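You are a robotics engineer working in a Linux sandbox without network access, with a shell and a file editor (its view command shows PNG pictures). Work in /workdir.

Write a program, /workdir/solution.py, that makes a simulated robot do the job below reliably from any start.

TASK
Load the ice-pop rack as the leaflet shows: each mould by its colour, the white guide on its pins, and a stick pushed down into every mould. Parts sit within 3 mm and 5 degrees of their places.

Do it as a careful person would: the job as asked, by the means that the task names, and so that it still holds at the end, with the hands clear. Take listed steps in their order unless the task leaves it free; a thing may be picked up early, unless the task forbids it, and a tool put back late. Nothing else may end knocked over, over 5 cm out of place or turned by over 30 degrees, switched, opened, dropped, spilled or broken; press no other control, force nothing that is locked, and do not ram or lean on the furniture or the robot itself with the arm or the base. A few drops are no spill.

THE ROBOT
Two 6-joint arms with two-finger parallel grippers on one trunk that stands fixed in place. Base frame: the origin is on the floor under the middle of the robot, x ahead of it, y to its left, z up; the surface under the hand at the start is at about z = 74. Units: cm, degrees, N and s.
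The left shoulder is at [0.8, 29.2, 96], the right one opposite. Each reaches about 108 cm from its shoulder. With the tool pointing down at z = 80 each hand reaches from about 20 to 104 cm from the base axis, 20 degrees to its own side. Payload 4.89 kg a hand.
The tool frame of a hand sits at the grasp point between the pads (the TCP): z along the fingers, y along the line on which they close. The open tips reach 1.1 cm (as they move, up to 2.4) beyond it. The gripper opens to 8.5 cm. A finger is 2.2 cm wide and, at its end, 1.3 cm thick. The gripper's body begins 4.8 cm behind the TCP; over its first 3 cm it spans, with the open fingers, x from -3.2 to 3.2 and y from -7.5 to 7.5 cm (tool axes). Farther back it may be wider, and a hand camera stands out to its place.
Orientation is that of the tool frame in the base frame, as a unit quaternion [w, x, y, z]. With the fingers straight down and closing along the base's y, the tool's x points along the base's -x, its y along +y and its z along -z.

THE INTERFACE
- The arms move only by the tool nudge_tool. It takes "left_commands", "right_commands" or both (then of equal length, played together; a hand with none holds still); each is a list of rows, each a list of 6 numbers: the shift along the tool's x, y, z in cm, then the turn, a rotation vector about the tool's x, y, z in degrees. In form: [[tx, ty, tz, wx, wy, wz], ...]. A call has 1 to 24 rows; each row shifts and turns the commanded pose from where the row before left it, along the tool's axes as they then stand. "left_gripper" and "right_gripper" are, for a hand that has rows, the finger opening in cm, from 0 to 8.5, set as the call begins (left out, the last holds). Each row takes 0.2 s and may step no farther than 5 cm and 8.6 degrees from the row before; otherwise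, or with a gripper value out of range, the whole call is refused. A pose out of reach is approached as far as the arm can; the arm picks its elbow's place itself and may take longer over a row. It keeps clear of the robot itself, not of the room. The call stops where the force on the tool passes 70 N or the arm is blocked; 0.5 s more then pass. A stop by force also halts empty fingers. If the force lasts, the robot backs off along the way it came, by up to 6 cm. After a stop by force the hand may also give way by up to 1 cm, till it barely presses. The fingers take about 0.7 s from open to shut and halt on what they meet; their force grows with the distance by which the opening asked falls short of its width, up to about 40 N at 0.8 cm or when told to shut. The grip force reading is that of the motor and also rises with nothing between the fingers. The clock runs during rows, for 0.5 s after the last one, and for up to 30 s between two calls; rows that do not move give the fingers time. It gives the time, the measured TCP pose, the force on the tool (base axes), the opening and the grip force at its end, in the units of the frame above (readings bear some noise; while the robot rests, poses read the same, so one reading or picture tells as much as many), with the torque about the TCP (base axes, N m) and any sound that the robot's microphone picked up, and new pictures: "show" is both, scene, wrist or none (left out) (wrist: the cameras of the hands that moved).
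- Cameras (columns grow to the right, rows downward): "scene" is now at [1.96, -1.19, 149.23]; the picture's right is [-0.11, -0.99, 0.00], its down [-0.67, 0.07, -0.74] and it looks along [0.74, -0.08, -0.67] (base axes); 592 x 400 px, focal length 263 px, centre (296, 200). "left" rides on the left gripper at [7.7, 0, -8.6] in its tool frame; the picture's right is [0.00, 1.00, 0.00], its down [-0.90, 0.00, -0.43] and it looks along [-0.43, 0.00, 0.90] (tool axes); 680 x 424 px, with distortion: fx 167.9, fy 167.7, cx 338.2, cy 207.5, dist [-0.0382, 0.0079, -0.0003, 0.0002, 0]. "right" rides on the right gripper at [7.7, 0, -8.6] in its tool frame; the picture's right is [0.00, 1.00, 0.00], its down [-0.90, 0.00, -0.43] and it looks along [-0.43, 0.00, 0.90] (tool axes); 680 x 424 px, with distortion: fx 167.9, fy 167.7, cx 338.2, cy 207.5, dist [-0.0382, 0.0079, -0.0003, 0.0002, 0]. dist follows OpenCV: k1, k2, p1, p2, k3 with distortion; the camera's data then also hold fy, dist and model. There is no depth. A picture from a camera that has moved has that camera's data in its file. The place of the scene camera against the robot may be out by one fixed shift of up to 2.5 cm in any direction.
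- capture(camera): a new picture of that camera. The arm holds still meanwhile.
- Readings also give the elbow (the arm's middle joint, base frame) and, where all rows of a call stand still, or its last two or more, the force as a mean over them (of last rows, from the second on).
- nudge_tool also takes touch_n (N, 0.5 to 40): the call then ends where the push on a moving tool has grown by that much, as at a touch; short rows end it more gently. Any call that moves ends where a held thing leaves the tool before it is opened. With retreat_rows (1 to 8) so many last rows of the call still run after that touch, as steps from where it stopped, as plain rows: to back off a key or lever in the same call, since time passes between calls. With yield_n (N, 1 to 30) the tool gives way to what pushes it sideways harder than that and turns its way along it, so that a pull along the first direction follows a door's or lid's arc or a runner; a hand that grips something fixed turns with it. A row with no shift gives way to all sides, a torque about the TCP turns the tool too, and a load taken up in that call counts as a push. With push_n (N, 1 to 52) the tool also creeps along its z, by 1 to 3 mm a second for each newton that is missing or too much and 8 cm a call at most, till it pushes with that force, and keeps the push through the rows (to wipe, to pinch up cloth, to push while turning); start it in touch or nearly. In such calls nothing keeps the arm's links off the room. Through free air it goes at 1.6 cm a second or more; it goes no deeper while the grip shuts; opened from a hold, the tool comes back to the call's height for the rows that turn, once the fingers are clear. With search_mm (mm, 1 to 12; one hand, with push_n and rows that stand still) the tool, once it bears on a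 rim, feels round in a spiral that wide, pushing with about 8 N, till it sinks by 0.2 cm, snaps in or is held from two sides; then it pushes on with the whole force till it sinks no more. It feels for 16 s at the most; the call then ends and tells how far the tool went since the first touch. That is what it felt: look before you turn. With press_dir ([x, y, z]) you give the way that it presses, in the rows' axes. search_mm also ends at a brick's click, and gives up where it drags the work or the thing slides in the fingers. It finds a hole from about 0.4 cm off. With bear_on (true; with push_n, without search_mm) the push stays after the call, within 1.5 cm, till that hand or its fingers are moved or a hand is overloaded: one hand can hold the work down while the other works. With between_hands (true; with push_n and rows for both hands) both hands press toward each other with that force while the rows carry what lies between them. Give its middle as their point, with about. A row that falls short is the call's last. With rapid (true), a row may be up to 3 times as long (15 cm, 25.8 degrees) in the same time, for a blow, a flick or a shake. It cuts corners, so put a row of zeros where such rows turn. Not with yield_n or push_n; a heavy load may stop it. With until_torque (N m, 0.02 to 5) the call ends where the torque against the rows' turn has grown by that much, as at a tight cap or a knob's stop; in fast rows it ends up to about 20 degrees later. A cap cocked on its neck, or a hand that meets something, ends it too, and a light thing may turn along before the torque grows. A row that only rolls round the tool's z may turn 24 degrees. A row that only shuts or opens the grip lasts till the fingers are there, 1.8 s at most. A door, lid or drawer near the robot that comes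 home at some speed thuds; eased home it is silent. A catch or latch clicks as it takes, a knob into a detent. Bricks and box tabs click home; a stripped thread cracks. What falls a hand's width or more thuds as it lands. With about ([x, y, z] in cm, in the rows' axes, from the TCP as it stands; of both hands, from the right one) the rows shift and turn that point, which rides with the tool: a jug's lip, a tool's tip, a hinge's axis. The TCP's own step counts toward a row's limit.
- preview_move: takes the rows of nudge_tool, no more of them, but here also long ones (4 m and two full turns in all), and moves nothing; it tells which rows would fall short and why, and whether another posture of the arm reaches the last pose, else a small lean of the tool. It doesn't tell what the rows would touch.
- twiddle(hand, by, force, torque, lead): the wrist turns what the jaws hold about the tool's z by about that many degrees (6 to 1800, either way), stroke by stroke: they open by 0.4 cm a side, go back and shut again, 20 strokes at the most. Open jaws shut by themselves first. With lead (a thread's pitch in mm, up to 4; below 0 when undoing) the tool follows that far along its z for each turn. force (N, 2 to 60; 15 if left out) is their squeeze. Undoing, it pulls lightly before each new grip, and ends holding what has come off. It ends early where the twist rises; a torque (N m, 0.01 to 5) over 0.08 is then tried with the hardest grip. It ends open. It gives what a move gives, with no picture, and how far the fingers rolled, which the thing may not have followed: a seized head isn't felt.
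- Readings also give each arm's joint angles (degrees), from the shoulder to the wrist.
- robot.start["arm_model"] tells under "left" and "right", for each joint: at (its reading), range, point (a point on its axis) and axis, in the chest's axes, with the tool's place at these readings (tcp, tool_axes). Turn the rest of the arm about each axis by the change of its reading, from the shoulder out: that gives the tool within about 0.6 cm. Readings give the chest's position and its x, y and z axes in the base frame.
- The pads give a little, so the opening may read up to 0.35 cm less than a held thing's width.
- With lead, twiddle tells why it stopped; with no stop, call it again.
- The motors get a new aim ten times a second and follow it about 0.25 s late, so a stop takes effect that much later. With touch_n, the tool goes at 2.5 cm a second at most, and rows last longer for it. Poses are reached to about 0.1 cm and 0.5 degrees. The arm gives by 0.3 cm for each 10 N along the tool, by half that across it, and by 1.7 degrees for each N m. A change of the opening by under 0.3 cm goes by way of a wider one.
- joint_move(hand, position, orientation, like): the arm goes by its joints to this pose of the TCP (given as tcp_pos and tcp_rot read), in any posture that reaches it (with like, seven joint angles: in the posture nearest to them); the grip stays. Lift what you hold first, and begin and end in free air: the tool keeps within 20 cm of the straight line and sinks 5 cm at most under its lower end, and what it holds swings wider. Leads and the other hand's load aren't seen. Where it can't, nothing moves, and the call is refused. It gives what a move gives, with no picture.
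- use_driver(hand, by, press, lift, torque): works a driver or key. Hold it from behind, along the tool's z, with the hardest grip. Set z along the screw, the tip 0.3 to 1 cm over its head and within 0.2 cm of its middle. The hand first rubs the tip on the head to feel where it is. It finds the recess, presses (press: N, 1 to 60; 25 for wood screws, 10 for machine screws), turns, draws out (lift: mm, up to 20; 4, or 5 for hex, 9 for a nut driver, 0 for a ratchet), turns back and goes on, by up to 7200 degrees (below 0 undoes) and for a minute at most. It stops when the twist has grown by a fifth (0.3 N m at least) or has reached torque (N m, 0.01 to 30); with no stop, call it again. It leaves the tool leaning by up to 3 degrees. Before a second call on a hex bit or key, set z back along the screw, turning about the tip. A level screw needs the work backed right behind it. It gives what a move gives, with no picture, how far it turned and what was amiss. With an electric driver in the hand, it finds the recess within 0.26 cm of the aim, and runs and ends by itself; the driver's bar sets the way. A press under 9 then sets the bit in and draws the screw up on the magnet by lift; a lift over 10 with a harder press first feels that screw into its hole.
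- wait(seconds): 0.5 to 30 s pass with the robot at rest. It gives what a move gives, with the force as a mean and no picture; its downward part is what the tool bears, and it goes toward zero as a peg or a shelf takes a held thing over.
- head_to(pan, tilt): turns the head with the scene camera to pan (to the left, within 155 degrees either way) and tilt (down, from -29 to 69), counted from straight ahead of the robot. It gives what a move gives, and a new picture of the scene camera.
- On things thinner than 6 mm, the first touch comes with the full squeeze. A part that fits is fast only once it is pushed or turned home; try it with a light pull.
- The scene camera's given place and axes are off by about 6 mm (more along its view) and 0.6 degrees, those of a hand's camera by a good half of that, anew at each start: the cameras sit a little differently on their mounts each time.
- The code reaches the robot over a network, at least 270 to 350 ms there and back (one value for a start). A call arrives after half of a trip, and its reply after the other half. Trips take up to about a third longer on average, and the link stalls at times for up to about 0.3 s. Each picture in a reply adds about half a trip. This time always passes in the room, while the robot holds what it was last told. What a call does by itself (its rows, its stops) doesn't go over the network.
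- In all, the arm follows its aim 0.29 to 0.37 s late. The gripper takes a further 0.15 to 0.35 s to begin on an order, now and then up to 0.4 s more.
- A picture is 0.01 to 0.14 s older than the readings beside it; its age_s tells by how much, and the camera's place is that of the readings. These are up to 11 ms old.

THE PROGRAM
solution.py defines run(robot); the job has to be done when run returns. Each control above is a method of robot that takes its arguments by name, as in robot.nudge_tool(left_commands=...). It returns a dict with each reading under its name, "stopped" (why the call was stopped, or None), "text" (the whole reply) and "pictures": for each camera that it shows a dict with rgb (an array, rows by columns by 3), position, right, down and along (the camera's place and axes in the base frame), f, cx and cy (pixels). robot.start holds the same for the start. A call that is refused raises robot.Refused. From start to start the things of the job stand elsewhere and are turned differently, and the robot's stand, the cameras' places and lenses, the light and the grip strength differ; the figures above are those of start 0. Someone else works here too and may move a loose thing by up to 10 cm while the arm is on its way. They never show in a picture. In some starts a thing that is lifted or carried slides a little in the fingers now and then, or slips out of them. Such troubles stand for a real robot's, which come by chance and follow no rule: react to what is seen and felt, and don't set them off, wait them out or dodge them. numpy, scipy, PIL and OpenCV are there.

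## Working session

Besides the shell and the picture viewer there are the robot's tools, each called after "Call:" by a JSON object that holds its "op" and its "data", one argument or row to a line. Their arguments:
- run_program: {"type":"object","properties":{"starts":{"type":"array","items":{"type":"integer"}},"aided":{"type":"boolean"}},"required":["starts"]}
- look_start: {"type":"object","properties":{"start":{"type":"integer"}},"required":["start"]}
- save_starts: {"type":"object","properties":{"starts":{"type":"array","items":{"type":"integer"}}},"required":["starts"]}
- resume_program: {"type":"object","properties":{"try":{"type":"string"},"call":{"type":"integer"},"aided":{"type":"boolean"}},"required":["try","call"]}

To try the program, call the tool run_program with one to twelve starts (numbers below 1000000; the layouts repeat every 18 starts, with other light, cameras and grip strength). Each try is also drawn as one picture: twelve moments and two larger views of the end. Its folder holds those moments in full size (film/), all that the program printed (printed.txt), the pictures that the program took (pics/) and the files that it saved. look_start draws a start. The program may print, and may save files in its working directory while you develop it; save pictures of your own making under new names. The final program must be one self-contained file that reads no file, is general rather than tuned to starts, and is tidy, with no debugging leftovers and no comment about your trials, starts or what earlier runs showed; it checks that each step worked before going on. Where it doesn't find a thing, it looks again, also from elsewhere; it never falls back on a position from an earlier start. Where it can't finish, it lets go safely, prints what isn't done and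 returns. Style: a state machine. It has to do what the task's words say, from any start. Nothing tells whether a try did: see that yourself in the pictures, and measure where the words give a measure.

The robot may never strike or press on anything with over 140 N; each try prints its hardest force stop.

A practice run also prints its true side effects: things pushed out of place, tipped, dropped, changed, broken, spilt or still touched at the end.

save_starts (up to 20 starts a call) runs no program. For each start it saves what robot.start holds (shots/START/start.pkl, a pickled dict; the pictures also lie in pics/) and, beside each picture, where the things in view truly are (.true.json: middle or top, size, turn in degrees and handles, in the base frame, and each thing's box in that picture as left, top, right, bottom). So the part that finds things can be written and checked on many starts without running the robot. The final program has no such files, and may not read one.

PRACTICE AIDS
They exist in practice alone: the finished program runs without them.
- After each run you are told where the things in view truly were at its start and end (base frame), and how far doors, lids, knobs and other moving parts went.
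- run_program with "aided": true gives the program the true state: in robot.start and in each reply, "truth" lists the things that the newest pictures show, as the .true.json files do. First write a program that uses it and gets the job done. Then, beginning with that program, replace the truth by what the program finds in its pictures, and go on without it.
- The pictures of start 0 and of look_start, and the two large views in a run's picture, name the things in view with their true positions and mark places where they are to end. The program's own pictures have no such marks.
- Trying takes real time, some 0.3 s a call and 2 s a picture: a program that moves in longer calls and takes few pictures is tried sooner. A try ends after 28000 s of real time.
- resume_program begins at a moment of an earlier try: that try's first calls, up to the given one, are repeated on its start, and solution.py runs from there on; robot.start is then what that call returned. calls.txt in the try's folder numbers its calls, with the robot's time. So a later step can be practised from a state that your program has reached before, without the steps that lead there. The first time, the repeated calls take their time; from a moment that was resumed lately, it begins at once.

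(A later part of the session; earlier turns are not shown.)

```bash
cd /workdir; ls; ls runs 2>/dev/null | tail -5; cat rl.py | head -40
```

```text
build.sh
cases.pkl
dev
dev.py
drops.py
ed1.py
ev.py
explore1.py
fallen_mould0.pkl
fallen_mould1.pkl
fallen_stick0.pkl
fallen_stick1.pkl
jumps.py
lay.py
load.py
lt.py
mkresume.py
pics
plain.py
pp.py
rl.py
runs
sh.py
shots
slides.py
solution.py
src
start0
stick_axes.pkl
sub.py
t1.py
t10.py
t11.py
t12.py
t13.py
t14.py
t15.py
t16.py
t17.py
t18.py
t19.py
t2.py
t20.py
t21.py
t22.py
t23.py
t24.py
t25.py
t26.py
t27.py
t3.py
t30.py
t31.py
t32.py
t33.py
t34.py
t35.py
t36.py
t37.py
t38.py
t39.py
t4.py
t40.py
t41.py
t42.py
t43.py
t44.py
t45.py
t46.py
t47.py
t5.py
t50.py
t51.py
t52.py
t53.py
t54.py
t55.py
t56.py
t57.py
t6.py
t60.py
t61.py
t62.py
t7.py
t8.py
t9.py
tidy1.py
tplan.py
tplan2.py
tr.sh
up.py
xlib.py
027_start109
027_start116
027_start118
027_start120
027_start123
exec(open('/workdir/load.py').read())
class Run:
        s.path=path if '/' in path else 'runs/'+path; s.L=pickle.load(open(s.path+'/log.pkl','rb')); s.cams={}
        F=[f for f in sorted(glob.glob(s.path+'/pics/*.png'),key=lambda f:int(f.split('/')[-1].split('_')[0])) if 'scene' not in f and '/000_' not in f]; s.files=dict(zip(s.pics(),F))
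        s.err=next((r['errors'] for r in reversed(s.L) if 'errors' in r),None)
    def view(s,i,h=None):
        r=s.L[i]; h=h or [k for k in r['pictures'] if k!='scene'][0]; p=dict(r['pictures'][h])
        p['rgb']=np.array(Image.open(s.files[i]).convert('RGB'))
        if h not in s.cams:
            s.cams[h]=Camera(p)
            if s.err: s.cams[h].error=s.err[h].copy()
        v=View(p,s.cams[h],tool_of(r,h),r[h+'_opening']); v.hand=h; v.i=i; v.truth=r.get('truth'); v.opening=r[h+'_opening']; return v
    def pics(s): return [i for i,r in enumerate(s.L) if i and any(k!='scene' for k in r['pictures'])]
    def world(s,i):
        for r in s.L[i::-1]:
            if 'world' in r: return [(k,f,Pose(p,R),c) for k,f,p,R,c in r['world']]
def crop(v,box,z=4,pts=()):
    x0,y0,x1,y1=box; im=cv2.resize(v.rgb[y0:y1,x0:x1],None,fx=z,fy=z,interpolation=cv2.INTER_CUBIC)
    for px,col in pts:
        for p in px: cv2.circle(im,tuple(np.int32(((p-[x0,y0]+.5)*z-.5)*16)),int(16*1.3),col,-1,cv2.LINE_AA,4)
    return im
def grips(R,kind):
    """(held pose by world+measured tool, pad axis, picture indices before first stop/open)"""
    out=[]
    for i,r in enumerate(R.L):
        kw=r['call'][1]
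        for h in HANDS:
            if kw.get(h+'_gripper')==0.0:
                t=tool_of(r,h); k,f,p,c=min([w for w in R.world(i-1) if w[0] in HANDLING],key=lambda w:np.linalg.norm(w[2](HANDLING[w[0]].grip*UP)-t.p))
                if k!=kind: continue
                held=t.inverse()@p; g=min([g for g in grasps_of(kind) if g.twist==0],key=lambda g:np.linalg.norm(rotvec_of(g.tool.R@held.R))); nom=g.tool.inverse()
                d=held(HANDLING[k].grip*UP)-nom(HANDLING[k].grip*UP); rv=rotvec_of(held.R@nom.R.T)
                gp=nom(HANDLING[k].grip*UP); Rr=turn([0,rv[1],0])@nom.R; held=Pose(gp+d*[1,0,1]-Rr@(HANDLING[k].grip*UP),Rr)
                js=[]
                for j in range(i+1,len(R.L)):
                    if R.L[j]['stopped'] or R.L[j]['call'][1].get(h+'_gripper'): break
                    if R.L[j]['pictures']: js.append(j)
                out.append((held,g,js,f))
    return out
```

```bash
cd /workdir; ls runs/027_start118 | head; grep -n -i -E "plain|accept|dropp|wasn't|isn't|found" runs/027_start118/trace.txt | cut -c1-190 | head -70; cat runs/027_start118/printed.txt | cut -c1-160 | head -50
```

```text
calls.txt
film
film.png
log.pkl
pics
printed.txt
solution.py
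trace.txt
126:[162 522]   PRINT The pineapple mould isn't where it was.
168:[213 682] DROPPED stick
174:[222 728]   accept stick False 
176:[226 763]   accept stick True 
185:[236 822] DROPPED stick
191:[245 868]   accept stick True err [0.01 0.05 0.15] lean 88.9/90 dyaw -29.5
226:[291 1063] DROPPED stick
232:[300 1107]   accept stick True err [ 0.06 -0.1   0.35] lean 90.0/90 dyaw 3.0
246:[319 1219]   accept stick True err [-0.02 -0.15 -0.  ] lean 90.0/90 dyaw 35.2
271:[353 1382]   accept stick False 
273:[359 1428]   accept stick True 
295:[387 1569] DROPPED stick
301:[396 1615]   accept stick True 
309:[406 1674] DROPPED stick
315:[415 1719]   accept stick True err [-0.01 -0.13  0.15] lean 89.6/90 dyaw 7.5
337:[445 1864] DROPPED stick
343:[454 1911]   accept stick True err [-5.67  2.29  1.21] lean 89.7/0 dyaw 5.4
359:[479 2052]   accept stick True err [-0.03 -0.    0.06] lean 15.1/163 dyaw -9.9
361:[479 2052]   PRINT No way was found to move the stick.
368:[489 2134]   accept stick True err [0.07 0.01 0.23] lean 15.2/163 dyaw -4.5
374:[498 2204]   accept stick False 
376:[503 2245]   accept stick True err [23.08 15.08  0.05] lean 90.0/90 dyaw 0.4
382:[513 2336]   accept stick True err [13.92 14.   -0.06] lean 86.6/90 dyaw -8.8
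384:[513 2336]   PRINT No way was found to move the stick.
391:[524 2431]   accept stick False 
393:[529 2470]   accept stick False 
397:[548 2589]   accept stick False 
399:[552 2622]   accept stick False 
400:[552 2622]   PRINT The stick wasn't found again.
406:[561 2700]   accept stick True err [13.84  2.22 -0.33] lean 89.8/90 dyaw -10.3
408:[561 2700]   PRINT No way was found to move the stick.
415:[571 2788]   accept stick True err [ 0.07 -0.02  0.16] lean 15.4/163 dyaw -2.8
417:[571 2788]   PRINT No way was found to move the stick.
RESULT s@213:FAIL s@236:ok s@291:FAIL s@387:FAIL s@406:ok s@445:FAIL calls 571
```

```bash
cd /workdir; cat src/34_table.py src/52_body.py src/50_rig.py; cat t60.py
```

```text
# ----------------------------------------------------------------------------- the table

def wood_mask(colours, chosen):
    """Which of the chosen colours are the table's wood."""
    hue, saturation, value = hsv(colours)
    wood = (chosen & (hue > 26) & (hue < np.where(value > 0.97, 62, 50)) & (saturation > 0.25) & (saturation < 0.7)
            & (value > np.where(saturation > 0.42, 0.25, 0.5)))
    return wood & (saturation > 0.7 * np.median(saturation[wood])) if wood.any() else wood


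class Table:
    """A map of the table's top: its edges, the wall at its right and the things of other jobs."""

    def __init__(self, views, things):
        self.grid = grid = Grid((36, -90), (130, 64), 0.5)
        points = grid.points(TABLE_Z)
        known = Boxes([Box(b.pose, b.half + 0.5) for thing in things for b in thing.boxes()])
        pictured, seen, wood = np.zeros((3,) + points.shape[:2], int)
        for view in views:
            pixels = view.project(points)
            clear = view.clear(pixels) & (view.sharpness(points) > 1.0)
            pictured += clear
            clear[clear] = ~known.hide(view.eye.p, points[clear])
            seen += clear
            wood += wood_mask(view.colours(pixels), clear)
        bare = wood > seen / 3
        top = np.zeros(bare.shape, np.uint8)
        wide = np.argwhere(ndimage.binary_opening(bare, np.ones((7, 7))))
        cv2.fillConvexPoly(top, cv2.convexHull(np.int32(wide[:, ::-1])), 1)
        rows = top.sum(1) > top.sum(1).max() / 2
        self.wall = np.median(grid.ys[top[rows].argmax(1)]) - 1.2
        strange = ~bare & (top.cumsum(0) > 3) & (grid.ys > self.wall + 4) & ((seen > 0) | (pictured == 0))
        strange = ndimage.binary_opening(strange, np.ones((4, 4)))
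        strange[-1] = True
        self._from_strangers = np.float32(ndimage.distance_transform_edt(~strange) * grid.cell)
        self._from_edges = np.float32(ndimage.distance_transform_edt(top) * grid.cell)

    def from_strangers(self, points):
        return self.grid.read(self._from_strangers, points)

    def from_edges(self, points):
        return self.grid.read(self._from_edges, points)

    def is_ours(self, points):
        """Which points lie over the table, and clear of the things of other jobs."""
        return (self.from_edges(points) > 0) & (self.from_strangers(points) > 2.5)


PARKING = {"left": Pose((40, 45, 108), tool_axes(0, 0)), "right": Pose((31, -35, 120), tool_axes(0, 0))}


class Body:
    """The robot in its world: it travels along planned routes and takes views."""

    def __init__(self, robot, world):
        self.rig, self.world = Rig(robot), world
        self.planner = Planner(world, {hand: Arm(hand, robot.start) for hand in HANDS})
        self.cameras = {hand: Camera(robot.start["pictures"][hand]) for hand in HANDS}
        self.grippers = {hand: Thing("gripper", self.rig.pose(hand)) for hand in HANDS}

    def load(self, hand):
        return [thing for thing in self.world.things() if thing.carrier is self.grippers[hand]]

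    def view(self, hand):
        picture = self.rig.picture(hand)
        self.grippers[hand].put(self.rig.pose(hand))
        return View(picture, self.cameras[hand], self.rig.pose(hand), self.rig.opening(hand))

    def _route(self, hand, start, end, opening):
        load = self.load(hand)
        balls = [hand_balls(round(opening, 1))] + [box.balls() for thing in load for box in thing.boxes(thing.local)]
        return self.planner.space(load).route(hand, start, end, np.vstack(balls))

    def _go(self, hand, pose, opening=None, look=False):
        start, width = self.rig.aim[hand], self.rig.opening(hand) if opening is None else opening
        route = self._route(hand, start, pose, width)
        if route is None:
            legs = [self._route(hand, start, PARKING[hand], width), self._route(hand, PARKING[hand], pose, width)]
            route = None if None in legs else legs[0] + legs[1]
        return route is not None and self.rig.follow(hand, route, rest=2 * look, opening=opening, look=look)

    def park(self, hand):
        return np.linalg.norm(self.rig.pose(hand).p - PARKING[hand].p) < 2 or self._go(hand, PARKING[hand])

    def travel(self, hand, pose, opening=None, look=False):
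        """Take the hand to a pose, once the other one is out of the way; True where it got there."""
        return self.park(HANDS[hand == "left"]) and self._go(hand, pose, opening, look)

    def views_from(self, stations):
        """A view from each empty hand and pose that can be reached."""
        return [self.view(hand) for hand, pose in filter(None, stations)
                if not self.load(hand) and self.travel(hand, pose, FULL_OPENING, look=True)]

    def views_of(self, target, hands=HANDS, yaws=(0,), distance=23):
        space, hands = self.planner.space(), [hand for hand in hands if not self.load(hand)]
        return self.views_from([space.vantage(target, hands, yaw, distance) for yaw in yaws])

    def views_round(self, target, radius, distance, bearing=0):
        """Views of a point from places round it, far enough apart to tell its height."""
        space, hands = self.planner.space(), [hand for hand in HANDS if not self.load(hand)]
        offsets = [turn_z(bearing + angle) @ (radius, 0, 0) for angle in (-45, -135, 135, 45)]
        stations = [space.vantage(target + offset * (0.7, 1, 0), hands, 0, distance) for offset in offsets]
        return self.views_from(sorted(filter(None, stations), key=lambda station: station[0]))

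# ----------------------------------------------------------------------------- the robot

ROWS_PER_CALL = 24


class Rig:
    """The robot, moved through poses of its tools in the base frame."""

    def __init__(self, robot):
        self.robot, self.reading = robot, robot.start
        self.aim = {hand: self.pose(hand) for hand in HANDS}

    def pose(self, hand):
        w, x, y, z = self.reading[f"{hand}_tcp_rot"]
        return Pose(self.reading[f"{hand}_tcp_pos"], Rotation.from_quat([x, y, z, w]).as_matrix())

    def opening(self, hand):
        return self.reading[f"{hand}_opening"]

    def force(self, hand):
        return np.array(self.reading.get(f"{hand}_mean force") or self.reading[f"{hand}_contact_force"])

    @property
    def touched(self):
        """Whether the last move ended at a touch that it was told to stop at."""
        return "row's line" in (self.reading["stopped"] or "")

    def follow(self, hand, poses, rest=0, opening=None, touch=None, look=False):
        """Play a row for each pose and then rest; True where the hand got to the last pose."""
        start = self.aim[hand]
        aims = [start] + poses + (poses[-1:] or [start]) * rest
        steps = [a.inverse() @ b for a, b in zip(aims, aims[1:])]
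        rows = [[round(float(v), 5) for v in (*s.p, *rotvec_of(s.R))] for s in steps]
        options = {f"{hand}_gripper": opening, "touch_n": touch}
        options = {name: float(value) for name, value in options.items() if value is not None}
        while rows:
            batch, rows = rows[:ROWS_PER_CALL], rows[ROWS_PER_CALL:]
            show = "wrist" if look and not rows else "none"
            self.reading = self.robot.nudge_tool(**{f"{hand}_commands": batch}, show=show, **options)
            options.pop(f"{hand}_gripper", None)
            if self.reading["stopped"]:
                break
        return self._track_aim(hand, start, aims[-1], 0.7 * look)

    def _track_aim(self, hand, start, end, trust):
        """Keep the aim equal to the robot's commanded pose, which no reading gives."""
        now, stopped = self.pose(hand), self.reading["stopped"]
        slip = rotvec_of(end.R.T @ now.R)
        if self.touched:
            way = unit(end.p - start.p)
            self.aim[hand] = start.shifted(way * ((now.p - start.p) @ way))
        elif stopped or np.linalg.norm(now.p - end.p) > 2.0 or np.linalg.norm(slip) > 5.0:
            self.aim[hand] = now
        else:
            self.aim[hand] = Pose(end.p + trust * (now.p - end.p), end.R @ turn(trust * slip))
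            return True
        return False

    def move(self, hand, pose, step=4.6, **options):
        return self.follow(hand, glide(self.aim[hand], pose, step), **options)

    def sink(self, hand, depths, touch, up=UP):
        """Go straight down, to one of the depths with each row; True where nothing was touched."""
        return self.follow(hand, [self.aim[hand].shifted(-depth * up) for depth in depths], rest=1, touch=touch)

    def rise(self, hand, height, up=UP, **options):
        """Go straight up, gently at first, till the tool is at that height."""
        start = self.aim[hand]
        length = max(0, height - start.p[2]) / max(up[2], 0.5)
        poses = [start.shifted(by * up) for by in (0.2, 0.6, 1.4) if by < length] or [start]
        return self.follow(hand, poses + glide(poses[-1], start.shifted(length * up), step=3.0), **options)

    def grips(self, hand, width):
        """Whether the shut fingers stand as far apart as a thing of that width keeps them."""
        if self.reading["stopped"] and not self.touched:
            self.follow(hand, [], rest=4)
        return 0.4 * width < self.opening(hand) < width + 0.6

    def set_fingers(self, hand, opening):
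        self.follow(hand, [], rest=4, opening=opening)

    def picture(self, hand):
        """The picture that the last move brought, else a new one."""
        if hand not in (self.reading.get("pictures") or {}):
            self.follow(hand, [], rest=2, look=True)
        return self.reading["pictures"][hand]
exec(open('/workdir/plain.py').read())
P=Plain('024_start109'); w=P.survey(21); load_all(w)
print(w.rack.pose.p,w.rack.pose.yaw,w.holder.pose.p,w.holder.pose.yaw)
st=sorted(w.sticks,key=lambda s:-s.pose.p[1])[:4]
for s,seat in zip(st[:3],sorted([q for q in w.seats(st[0],w.rack) if q.pose.p[0]>w.rack.pose.p[0]],key=lambda q:q.pose.p[1])): s.put(seat.pose,w.rack)
t=st[3]; t.put(None); vs=[P.view(i) for i in (308,310,311,312,313,314,315,316)]
p=w.guess(t,vs,np.array([77,-39,78.]),(8,8)); print(w.accept(t,p,vs),t.pose.p,t.pose(11.4*UP),t.pose.lean,w.rack.pose.inverse()(t.pose(11.4*UP)))
C=pickle.load(open('cases.pkl','rb')); C['s024_109']=(w,t,P.arms); pickle.dump(C,open('cases.pkl','wb'))
pl=Planner(w,P.arms)
for k in range(5):
    tr=pl.rescue(t); g=tr.grasp; sp=pl.space([t]); tool=g.on(t.pose); b=hand_balls(g.opening)
    print(g.hand,g.width,g.grip,g.low,'cost %.1f'%tr.cost,tool.p,tool.R[:,2],np.array([sp.gaps(np.c_[tool.shifted(z*g.way(t.pose))(b[:,:3]),b[:,3]])[0] for z in range(0,9)]))
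    pl.blame(tr)
```

```bash
cd /workdir; sed -n 166,184p runs/027_start118/trace.txt | cut -c1-220; echo ...; sed -n 226,312p runs/027_start118/trace.txt | cut -c1-200; cat dev/drop3.py | head -90
```

```text
[211 678] GRASP -> CARRY cpu 0.2 
[213 682]   STOP None ['heard: thud'] [ 81.52 -39.64 102.68] F [-1.2 -0.2 -0.2] 0.79
[213 682] DROPPED stick
[214 684]   PRINT The stick left the fingers.
[214 684] CHOOSE -> SEARCH cpu 0.0 
[218 694]   find stick False 
[218 694]   guess stick 4 [105.84 -19.99  75.14] [-0.63 -0.28  0.72] [0.37 3.62] err [12.64 29.11 -5.26] lean 43.6/1 dyaw 44.8
[222 728]   guess stick 4 [116.39 -28.15  78.12] [-0.68  0.54  0.5 ] [0.54 4.  ] 
[222 728]   accept stick False 
[226 763]   guess stick 8 [113.04 -13.01  74.46] [-0. -1.  0.] [0.52 8.  ] 
[226 763]   accept stick True 
[226 763] SEARCH -> CHOOSE cpu 96.6 
[226 763] CHOOSE -> APPROACH cpu 13.2 stick at [ 86.1  -53.89  74.7 ] right w0.2 grip 10.4 short 0 tilt -0 yaw -21 cost 0.0 goal rack [-8.25 -3.4   4.  ] lean 0
[227 796]   track stick True 0.91/67 d[-0.04  0.02 -0.   -0.   -0.   -0.07] err [ 0.07 -0.01  0.  ] lean 0.0/0 dyaw -0.2
[228 802]   track stick True 0.98/53 d[-0.   -0.05  0.    0.   -0.   -0.05] err [ 0.12 -0.03  0.  ] lean 0.0/0 dyaw -0.3
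[228 802] APPROACH -> GRASP cpu 0.3 
[231 809]   track stick True 0.98/44 d[ 0.03 -0.01  0.    0.   -0.    0.04] err [ 0.14 -0.01  0.  ] lean 0.0/0 dyaw -0.2
[234 818] GRASP -> CARRY cpu 0.2 
[236 822]   STOP None ['heard: thud'] [ 79.22 -33.81 102.73] F [-0.3  0.5 -0.3] 0.68
...
[291 1063] DROPPED stick
[292 1064]   PRINT The stick left the fingers.
[292 1064] CHOOSE -> SEARCH cpu 0.0 
[296 1074]   find stick False 
[296 1074]   guess stick 4 [ 82.87 -29.74  84.98] [-0.07 -1.    0.02] [1.05 3.58] err [0.07 0.06 0.08] lean 88.6/90 dyaw 2.0
[300 1107]   guess stick 4 [ 82.86 -29.9   85.25] [-0.05 -1.    0.  ] [1.04 3.8 ] err [ 0.06 -0.1   0.35] lean 90.0/90 dyaw 3.0
[300 1107]   accept stick True err [ 0.06 -0.1   0.35] lean 90.0/90 dyaw 3.0
[300 1107] SEARCH -> CHOOSE cpu 48.6 
[300 1107] CHOOSE -> APPROACH cpu 34.0 stick at [ 83.16 -24.2   85.25] right w0 grip 1.2 LOW short 0 tilt -75 yaw 20 cost 12.7 goal None [ 83.8  -12.22  85.25] lean 90
[301 1140]   track stick True err [ 0.06 -0.1   0.35] lean 90.0/90 dyaw 3.0
[302 1143]   track stick True err [ 0.06 -0.1   0.35] lean 90.0/90 dyaw 3.0
[302 1143] APPROACH -> GRASP cpu 1.9 
[305 1151]   reach True above plan -0.64 touched True [0.5 0.4 0.8]
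[305 1151] GRASP -> DRAG cpu 0.0 
[309 1162]   PRINT The stick had to be dragged.
[309 1162] DRAG -> CHOOSE cpu 0.0 
[309 1162] CHOOSE -> SEARCH cpu 0.0 
[315 1185]   find stick False 
[315 1185]   guess stick 4 [ 83.63 -20.46  84.91] [0.03 1.   0.  ] [1.01 4.  ] err [ 0.03 -0.06  0.01] lean 90.0/90 dyaw -12.8
[319 1219]   guess stick 4 [ 83.58 -20.55  84.85] [-0.03 -1.    0.  ] [1.11 4.  ] err [-0.02 -0.15 -0.05] lean 90.0/90 dyaw 35.2
[319 1219]   accept stick True err [-0.02 -0.15 -0.  ] lean 90.0/90 dyaw 35.2
[319 1219] SEARCH -> CHOOSE cpu 48.1 
[319 1219] CHOOSE -> APPROACH cpu 15.7 stick at [ 83.4  -26.24  84.9 ] left w1.0 grip 8.9 LOW short 0 tilt 45 yaw 88 cost 6.9 goal rack [ 8.25 -3.4   4.  ] lean 0
[321 1258]   track stick True err [-0.02 -0.15 -0.  ] lean 90.0/90 dyaw -40.5
[322 1264]   track stick True err [-0.02 -0.15 -0.  ] lean 90.0/90 dyaw -40.5
[322 1264] APPROACH -> GRASP cpu 2.1 
[325 1271]   reach True above plan -0.40 touched True [ 0.4 -0.2  0.2]
[326 1273]   track stick True err [-0.02 -0.15 -0.  ] lean 90.0/90 dyaw 38.5
[329 1282] GRASP -> CARRY cpu 1.0 
[331 1294]   track_tip stick True err [-0.02 -0.11 -0.25] lean 3.9/0 dyaw 0.0 local [ 4.91 -0.03  9.05]
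[331 1294]   track rack True 1.00/62 d[0.5  0.05 0.   0.   0.   0.23] err [-0.09  0.36 -0.  ] lean 0.0/0 dyaw 0.6
[331 1294] CARRY -> INSERT cpu 1.1 
[336 1306]   press True 10.56->10.50 [ 0.3 -0.4  3.6]
[336 1306]   PRINT The stick stopped 6.5 cm above its place.
[337 1308] INSERT -> CARRY cpu 0.1 
[338 1310]   track_tip stick True err [ 0.06 -0.06 -0.26] lean 0.2/3 dyaw -0.3 local [4.88 0.05 9.08]
[338 1310]   track rack True 1.00/62 d[-0.01 -0.03  0.   -0.    0.   -0.02] err [-0.06  0.35 -0.  ] lean 0.0/0 dyaw 0.6
[338 1310] CARRY -> INSERT cpu 0.1 
[340 1313]   STOP stopped in row 1 (left hand): the held thing left the tool;  ['heard: thud'] [ 84.81 -16.72 100.82] F [ 0.  -0.3 -0.2] 0.0
[342 1316]   PRINT The stick left the fingers.
[342 1316] INSERT -> CHOOSE cpu 0.0 
[342 1316] CHOOSE -> SEARCH cpu 0.0 
[347 1334]   find stick False 
[347 1334]   guess stick 4 [97.93  0.77 77.56] [-0.46 -0.45  0.77] [0.47 3.85] err [13.03 31.17 -6.14] lean 39.7/2 dyaw -44.7
[353 1382]   guess stick 4 [99.78  4.57 74.46] [-0.53 -0.31  0.79] [0.47 4.  ] err [14.88 34.97 -9.24] lean 38.2/2 dyaw 31.2
[353 1382]   accept stick False 
[359 1428]   guess stick 8 [99.35  8.07 74.94] [ 0.01 -1.    0.  ] [0.54 8.  ] 
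[359 1428]   accept stick True 
[359 1428] SEARCH -> CHOOSE cpu 91.0 
[359 1428] CHOOSE -> APPROACH cpu 36.4 stick at [ 93.38 -49.11  74.7 ] right w0.2 grip 10.4 short 0 tilt 10 yaw -22 cost 0.6 goal rack [ 2.75 -3.4   4.  ] lean 0
[360 1463]   track stick True 0.99/67 d[-0.03  0.02  0.   -0.    0.    0.31] err [0.13 0.09 0.  ] lean 0.0/1 dyaw -0.2
[361 1469]   track stick True 1.00/67 d[ 0.03 -0.03  0.    0.    0.   -0.18] err [0.18 0.1  0.  ] lean 0.0/1 dyaw -0.4
[361 1469] APPROACH -> GRASP cpu 0.3 
[364 1475]   track stick True 0.85/67 d[0.02 0.01 0.   0.   0.   0.06] err [0.17 0.12 0.  ] lean 0.0/1 dyaw -0.3
[367 1484] GRASP -> CARRY cpu 0.1 
[368 1487]   track_tip stick True err [ 0.1  -0.07 -0.05] lean 0.5/1 dyaw -0.2 local [ 1.76 -0.04 11.9 ]
[368 1487]   track rack True 0.97/116 d[-0.43 -0.02  0.   -0.    0.   -0.04] err [-0.04 -0.08 -0.  ] lean 0.0/0 dyaw 0.5
[368 1487] CARRY -> INSERT cpu 0.1 
[375 1506]   press True 3.99->3.98 [ 2.8 -0.2  3.2] [-0.1  0.2  5.4]
[375 1506] INSERT -> RELEASE cpu 0.1 
[377 1512]   stands stick None err [-0.02  0.04 -0.  ] lean 0.0/0 dyaw -0.5
[377 1512] RELEASE -> CHOOSE cpu 0.0 
[377 1512] CHOOSE -> APPROACH cpu 35.3 stick at [ 88.72 -47.26  74.7 ] right w0.2 grip 10.4 short 0 tilt -0 yaw -21 cost 0.0 goal rack [ 8.25 -3.4   4.  ] lean 0
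[378 1545]   track stick True 0.97/68 d[-0.02 -0.01  0.   -0.    0.    0.08] err [ 0.11 -0.09  0.  ] lean 0.0/0 dyaw -0.2
[379 1550]   track stick True 1.00/58 d[-0.02  0.02  0.    0.    0.   -0.11] err [ 0.1 -0.1  0. ] lean 0.0/0 dyaw -0.3
[379 1550] APPROACH -> GRASP cpu 0.2 
[382 1557]   track stick True 0.95/42 d[-0.03 -0.    0.    0.    0.   -0.2 ] err [ 0.11 -0.12  0.  ] lean 0.0/0 dyaw -0.5
[385 1565] GRASP -> CARRY cpu 0.2 
[387 1569]   STOP None ['heard: thud'] [ 84.91 -36.26 102.98] F [-0.7  0.4 -0.1] 0.63
[387 1569] DROPPED stick
[388 1570]   PRINT The stick left the fingers.
[388 1570] CHOOSE -> SEARCH cpu 0.0 
[392 1580]   find stick False 
[392 1580]   guess stick 4 [104.86 -24.08  85.91] [-0.76 -0.4   0.52] [0.43 3.  ] err [11.86  8.32 11.41] lean 58.5/90 dyaw 16.6
[396 1615]   guess stick 4 [111.56 -13.38  74.17] [-0.  1.  0.] [0.68 4.  ] 
[396 1615]   accept stick True 
[396 1615] SEARCH -> CHOOSE cpu 47.8 
[396 1615] CHOOSE -> APPROACH cpu 50.0 stick at [ 84.75 -57.37  74.7 ] right w0.2 grip 10.4 short 0 tilt 15 yaw -22 cost 1.0 goal rack [ 8.25 -3.4   4.  ] lean 0
[397 1648]   track stick True 1.00/72 d[ 0.07  0.01 -0.   -0.    0.    0.13] err [ 0.07 -0.01  0.  ] lean 0.0/0 dyaw -0.4
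[398 1654]   track stick True 1.00/71 d[ 0.05 -0.01  0.   -0.   -0.   -0.01] err [0.1  0.04 0.  ] lean 0.0/0 dyaw -0.4
[398 1654] APPROACH -> GRASP cpu 0.2 
[401 1661]   track stick True 1.00/62 d[ 0.02  0.01  0.   -0.   -0.    0.21] err [0.11 0.04 0.  ] lean 0.0/0 dyaw -0.2
[404 1670] GRASP -> CARRY cpu 0.2 
[406 1674] DROPPED stick
[407 1675]   PRINT The stick left the fingers.
[407 1675] CHOOSE -> SEARCH cpu 0.0 
[411 1685]   find stick False 

# ---- experiment: let some things go at random moments; the job has to get them back
_OUT = []
def print(*a, **k):
    if "file" in k: _print(*a, **k)
    else: _note("  PRINT", *a)
def _drop_run(self):
    rng = np.random.default_rng(int(abs(self.rig.pose("left").p.sum() * 1000 + self.body.cameras["left"].focal[0] * 1000)) + SEED)
    w = self.world; gone, count, met, fallen = [], collections.Counter(), set(), {}
    drop = {kind: set(int(x) for x in rng.choice(n, k, replace=False)) if k >= 1 else ({0} if rng.random() < k else set()) for kind, (n, k) in DROPS.items()}
    steps_left = w.steps_left
    w.steps_left = lambda: [s for s in ([t for t in step if t not in gone] for step in steps_left()) if s]
    state = State.SURVEY
    while state is not State.DONE:
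        if self.setbacks >= 10 and state is State.CHOOSE and not self.loaded():
            bad = [t for t in fallen if t.carrier is not w.rack and t not in gone]
            if not bad or any(t.kind == "guide" for t in bad): _OUT.append(f"gave up at {_P.n}"); break
            t = bad[0]; gone.append(t); last = w.missing.pop(t, None); _note("GIVEN UP", t.name); self.setbacks = 0
            if t.pose is None and last is not None and last.lean > 20: t.put(last)
            if t.kind == "mould": _OUT.append(f"gave up mould at {_P.n}"); break
        if state is State.INSPECT and gone: break
        if state is State.CARRY and self.thing not in met and self.transfer.goal.carrier is w.rack:
            met.add(self.thing); count[self.thing.kind] += 1
            if count[self.thing.kind] - 1 in drop[self.thing.kind]:
                h, end = self.hand, self.planner.lookout(self.transfer)
                route = self.body._route(h, self.rig.aim[h], end, self.transfer.grasp.width) or []
                k = int(np.clip(rng.uniform(*WHERE), 0, 1) * len(route))
                if k: self.rig.follow(h, route[:k])
                self.rig.follow(h, route[k:k + 2], rest=2, opening=self.transfer.grasp.width + 0.5)
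                fallen[self.thing] = _P.n; _note("DROPPED", self.thing.name); self.setbacks = 0
                state = self.lost()
        state = getattr(self, state.value)()
    _print("RESULT", " ".join(f"{t.kind[0]}@{n}:{'ok' if t.carrier is w.rack else 'FAIL'}" for t, n in fallen.items()), *_OUT, "calls", _P.n)
Job.run = _drop_run
```

```bash
cd /workdir; grep -n -E "DROPPED|GIVEN|PRINT|reach|CHOOSE -> APPROACH.*LOW|accept stick True|RESULT" runs/027_start116/trace.txt | cut -c1-200 | sed -n 1,90p
```

```text
160:[210 674] DROPPED stick
161:[211 676]   PRINT The stick left the fingers.
166:[219 720]   accept stick True err [0.02 0.03 0.  ] lean 90.0/90 dyaw -23.4
168:[219 720] CHOOSE -> APPROACH cpu 40.9 stick at [ 68.04 -46.03  74.1 ] right w0 grip 1.2 LOW short 0 tilt -45 yaw -40 cost 17.3 goal None [ 66.11 -61.91  74.1 ] lean 90
172:[224 768]   reach True above plan -0.30 touched True [-0.3  0.   0.7]
174:[228 781]   PRINT The stick had to be dragged.
180:[236 817]   accept stick True err [0.03 0.01 0.03] lean 90.0/90 dyaw -35.5
182:[236 817] CHOOSE -> APPROACH cpu 42.7 stick at [ 66.94 -57.11  74.13] right w0 grip 5.700000000000001 LOW short 0 tilt -75 yaw -40 cost 13.1 goal None [ 63.18 -58.47  74.13] lean 90
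186:[241 865]   reach True above plan -0.33 touched True [0.3 0.2 0.9]
188:[244 872]   PRINT The stick had to be dragged.
194:[252 920]   accept stick True err [ 0.06 -0.    0.03] lean 89.7/90 dyaw -2.0
196:[252 920] CHOOSE -> APPROACH cpu 5.1 stick at [ 63.77 -58.2   74.15] right w1.0 grip 10.4 LOW short 0 tilt 60 yaw 79 cost 3.7 goal rack [ 2.75 -3.4   4.  ] lean 0
200:[257 970]   reach True above plan -0.39 touched True [-0.4 -0.4  0.5]
203:[263 985]   PRINT The stick left the fingers.
209:[271 1034]   accept stick True err [-0.03 -0.01  0.04] lean 89.6/90 dyaw -4.5
211:[271 1034] CHOOSE -> APPROACH cpu 5.2 stick at [ 63.74 -57.87  74.18] right w1.0 grip 10.4 LOW short 0 tilt 65 yaw 77 cost 4.1 goal rack [ 2.75 -3.4   4.  ] lean 0
215:[276 1086]   reach True above plan -0.41 touched True [-0.2  1.1  0.5]
231:[300 1158] DROPPED stick
232:[301 1159]   PRINT The stick left the fingers.
237:[309 1203]   accept stick True err [-0.04 -0.    0.  ] lean 90.0/90 dyaw -38.9
239:[309 1203] CHOOSE -> APPROACH cpu 3.4 stick at [ 73.31 -32.99  84.9 ] left w1.0 grip 7.3 LOW short 2 tilt 50 yaw 106 cost 9.2 goal rack [ 8.25 -3.4   4.  ] lean 0
243:[315 1249]   reach True above plan -0.20 touched True [-0.1  0.1  0.2]
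245:[319 1259]   PRINT The stick wasn't gripped.
251:[328 1309]   accept stick True err [-0.03  0.    0.05] lean 89.8/90 dyaw 2.4
253:[328 1309] CHOOSE -> APPROACH cpu 3.4 stick at [ 73.29 -32.99  84.93] right w1.0 grip 7.3 LOW short 2 tilt 50 yaw 105 cost 9.0 goal rack [ 8.25 -3.4   4.  ] lean 0
257:[333 1353]   reach True above plan -0.26 touched True [-0.5  0.3  0.8]
259:[337 1362]   PRINT The stick wasn't gripped.
265:[345 1409]   accept stick True err [0.01 0.05 0.01] lean 89.8/90 dyaw 0.6
267:[345 1409] CHOOSE -> APPROACH cpu 5.2 stick at [ 73.34 -32.94  84.93] left w1.0 grip 7.3 LOW short 2 tilt 50 yaw 106 cost 9.2 goal rack [ 8.25 -3.4   4.  ] lean 0
271:[351 1457]   reach True above plan -0.21 touched True [ 1.  -0.5  0.4]
273:[355 1466]   PRINT The stick wasn't gripped.
279:[364 1515]   accept stick True err [ 0.02 -0.02 -0.03] lean 90.0/90 dyaw 1.6
281:[364 1515] CHOOSE -> APPROACH cpu 4.5 stick at [ 73.35 -33.01  84.88] right w1.0 grip 7.3 LOW short 2 tilt 50 yaw 106 cost 9.3 goal rack [ 8.25 -3.4   4.  ] lean 0
285:[369 1560]   reach True above plan -0.20 touched True [0.  0.  0.2]
287:[373 1570]   PRINT The stick wasn't gripped.
293:[381 1615]   accept stick True err [-0.02 -0.03 -0.01] lean 89.9/90 dyaw 1.3
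295:[381 1615] CHOOSE -> APPROACH cpu 27.1 stick at [ 73.29 -33.02  84.89] left w1.0 grip 7.3 LOW short 2 tilt -50 yaw -75 cost 11.2 goal rack [ 8.25 -3.4   4.  ] lean 0
299:[387 1666]   reach True above plan -0.19 touched True [ 1.5 -0.7  0.2]
301:[391 1676]   PRINT The stick wasn't gripped.
307:[400 1726]   accept stick True err [-0.03 -0.05  0.09] lean 90.0/90 dyaw 38.7
309:[400 1726] CHOOSE -> APPROACH cpu 28.3 stick at [ 73.3  -33.04  84.99] left w1.0 grip 7.3 LOW short 2 tilt -50 yaw -74 cost 10.9 goal rack [ 8.25 -3.4   4.  ] lean 0
313:[406 1776]   reach True above plan -0.28 touched True [-0.4  0.   0.6]
315:[410 1786]   PRINT The stick wasn't gripped.
321:[419 1836]   accept stick True err [-0.02 -0.03 -0.03] lean 89.9/90 dyaw 0.4
323:[419 1836] CHOOSE -> APPROACH cpu 24.0 stick at [ 73.29 -33.03  84.87] right w1.0 grip 7.3 LOW short 2 tilt -50 yaw -75 cost 11.3 goal rack [ 8.25 -3.4   4.  ] lean 0
327:[424 1882]   reach True above plan -0.14 touched True [-0.6  0.8  0.9]
329:[428 1892]   PRINT The stick wasn't gripped.
335:[436 1939]   accept stick True err [ 0.06 -0.04 -0.02] lean 89.7/90 dyaw -0.8
337:[436 1939] CHOOSE -> APPROACH cpu 31.8 stick at [ 73.26 -33.04  84.85] right w1.0 grip 7.3 LOW short 2 tilt -50 yaw -75 cost 11.2 goal rack [ 8.25 -3.4   4.  ] lean 0
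341:[441 1985]   reach True above plan -0.22 touched True [0.4 0.3 0.4]
343:[445 1995]   PRINT The stick wasn't gripped.
349:[453 2042]   accept stick True err [0.02 0.   0.04] lean 89.5/90 dyaw -4.6
351:[453 2042] CHOOSE -> APPROACH cpu 31.4 stick at [ 73.14 -33.09  84.89] left w1.0 grip 7.3 LOW short 2 tilt 50 yaw 105 cost 11.4 goal rack [ 8.25 -3.4   4.  ] lean 0
355:[459 2094]   reach True above plan -0.27 touched True [ 1.1 -0.9  1. ]
357:[463 2104]   PRINT The stick wasn't gripped.
359:[463 2104] GIVEN UP stick
367:[474 2137] DROPPED stick
368:[475 2139]   PRINT The stick left the fingers.
373:[483 2181]   accept stick True err [-0.04  0.04  0.15] lean 88.5/90 dyaw -1.0
375:[483 2181] CHOOSE -> APPROACH cpu 19.1 stick at [ 71.22 -37.08  74.1 ] right w1.0 grip 10.4 LOW short 0 tilt 80 yaw -119 cost 12.1 goal rack [2.75 3.4  4.  ] lean 0
379:[488 2233]   reach True above plan -0.66 touched True [ 0.1 -0.5  0.6]
382:[494 2248]   PRINT The stick left the fingers.
388:[502 2295]   accept stick True err [-0.05 -0.01  0.04] lean 90.0/90 dyaw 0.3
390:[502 2295] CHOOSE -> APPROACH cpu 37.3 stick at [ 69.08 -47.52  74.14] right w0 grip 3.45 LOW short 0 tilt 120 yaw -0 cost 20.8 goal None [ 63.97 -53.68  74.14] lean 90
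394:[507 2342]   reach True above plan -0.37 touched True [0.1 1.  0.4]
396:[510 2352]   PRINT The stick had to be dragged.
402:[518 2400]   accept stick True err [0.   0.08 0.02] lean 89.8/90 dyaw -1.5
404:[518 2400] CHOOSE -> APPROACH cpu 43.7 stick at [ 66.96 -50.24  74.14] right w0 grip 5.700000000000001 LOW short 0 tilt -60 yaw -40 cost 14.9 goal None [ 64.99 -62.08  74.14] lean 90
408:[523 2447]   reach True above plan -0.34 touched True [-0.2  0.7  0.8]
410:[526 2456]   PRINT The stick had to be dragged.
416:[534 2502]   accept stick True err [-0.01  0.06  0.01] lean 89.9/90 dyaw -1.2
418:[534 2502] CHOOSE -> APPROACH cpu 41.6 stick at [ 66.58 -54.27  74.11] right w0 grip 5.700000000000001 LOW short 0 tilt -75 yaw -20 cost 14.2 goal None [ 64.05 -57.37  74.11] lean 90
422:[539 2549]   reach True above plan -0.32 touched True [ 1.1 -0.1  0.9]
424:[542 2556]   PRINT The stick had to be dragged.
430:[550 2604]   accept stick True err [0.04 0.06 0.01] lean 89.9/90 dyaw -1.5
432:[550 2604] CHOOSE -> APPROACH cpu 35.8 stick at [ 66.   -54.96  74.12] right w0 grip 5.700000000000001 LOW short 0 tilt 75 yaw 40 cost 14.3 goal None [ 63.46 -58.05  74.12] lean 90
436:[555 2652]   reach True above plan -0.33 touched True [ 0.3 -0.9  0.2]
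438:[558 2659]   PRINT The stick had to be dragged.
444:[566 2708]   accept stick True err [0.02 0.01 0.03] lean 89.7/90 dyaw -2.6
446:[566 2708] CHOOSE -> APPROACH cpu 6.2 stick at [ 65.27 -56.01  74.16] right w1.0 grip 10.4 LOW short 0 tilt 70 yaw 80 cost 9.1 goal rack [2.75 3.4  4.  ] lean 0
450:[571 2758]   reach True above plan -0.40 touched True [ 0.3 -0.4  0.5]
453:[577 2773]   PRINT The stick left the fingers.
459:[585 2824]   accept stick True err [0.02 0.05 0.05] lean 89.8/90 dyaw -6.4
461:[585 2824] CHOOSE -> APPROACH cpu 45.0 stick at [ 70.94 -50.05  74.18] right w0 grip 5.700000000000001 LOW short 0 tilt -75 yaw -20 cost 12.6 goal None [ 65.64 -56.05  74.18] lean 90
465:[590 2871]   reach True above plan -0.37 touched True [-0.4  0.1  0.7]
467:[593 2880]   PRINT The stick had to be dragged.
473:[601 2930]   accept stick True err [-0.    0.04  0.07] lean 89.3/90 dyaw 0.3
475:[601 2930] CHOOSE -> APPROACH cpu 3.9 stick at [ 68.48 -52.94  74.1 ] right w1.0 grip 10.4 LOW short 0 tilt -65 yaw -71 cost 8.0 goal rack [-2.75 -3.4   4.  ] lean 0
479:[606 2979]   reach True above plan -0.53 touched True [ 0.2  0.4 -0.4]
488:[619 3014]   PRINT The stick stopped 6.7 cm above its place.
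```

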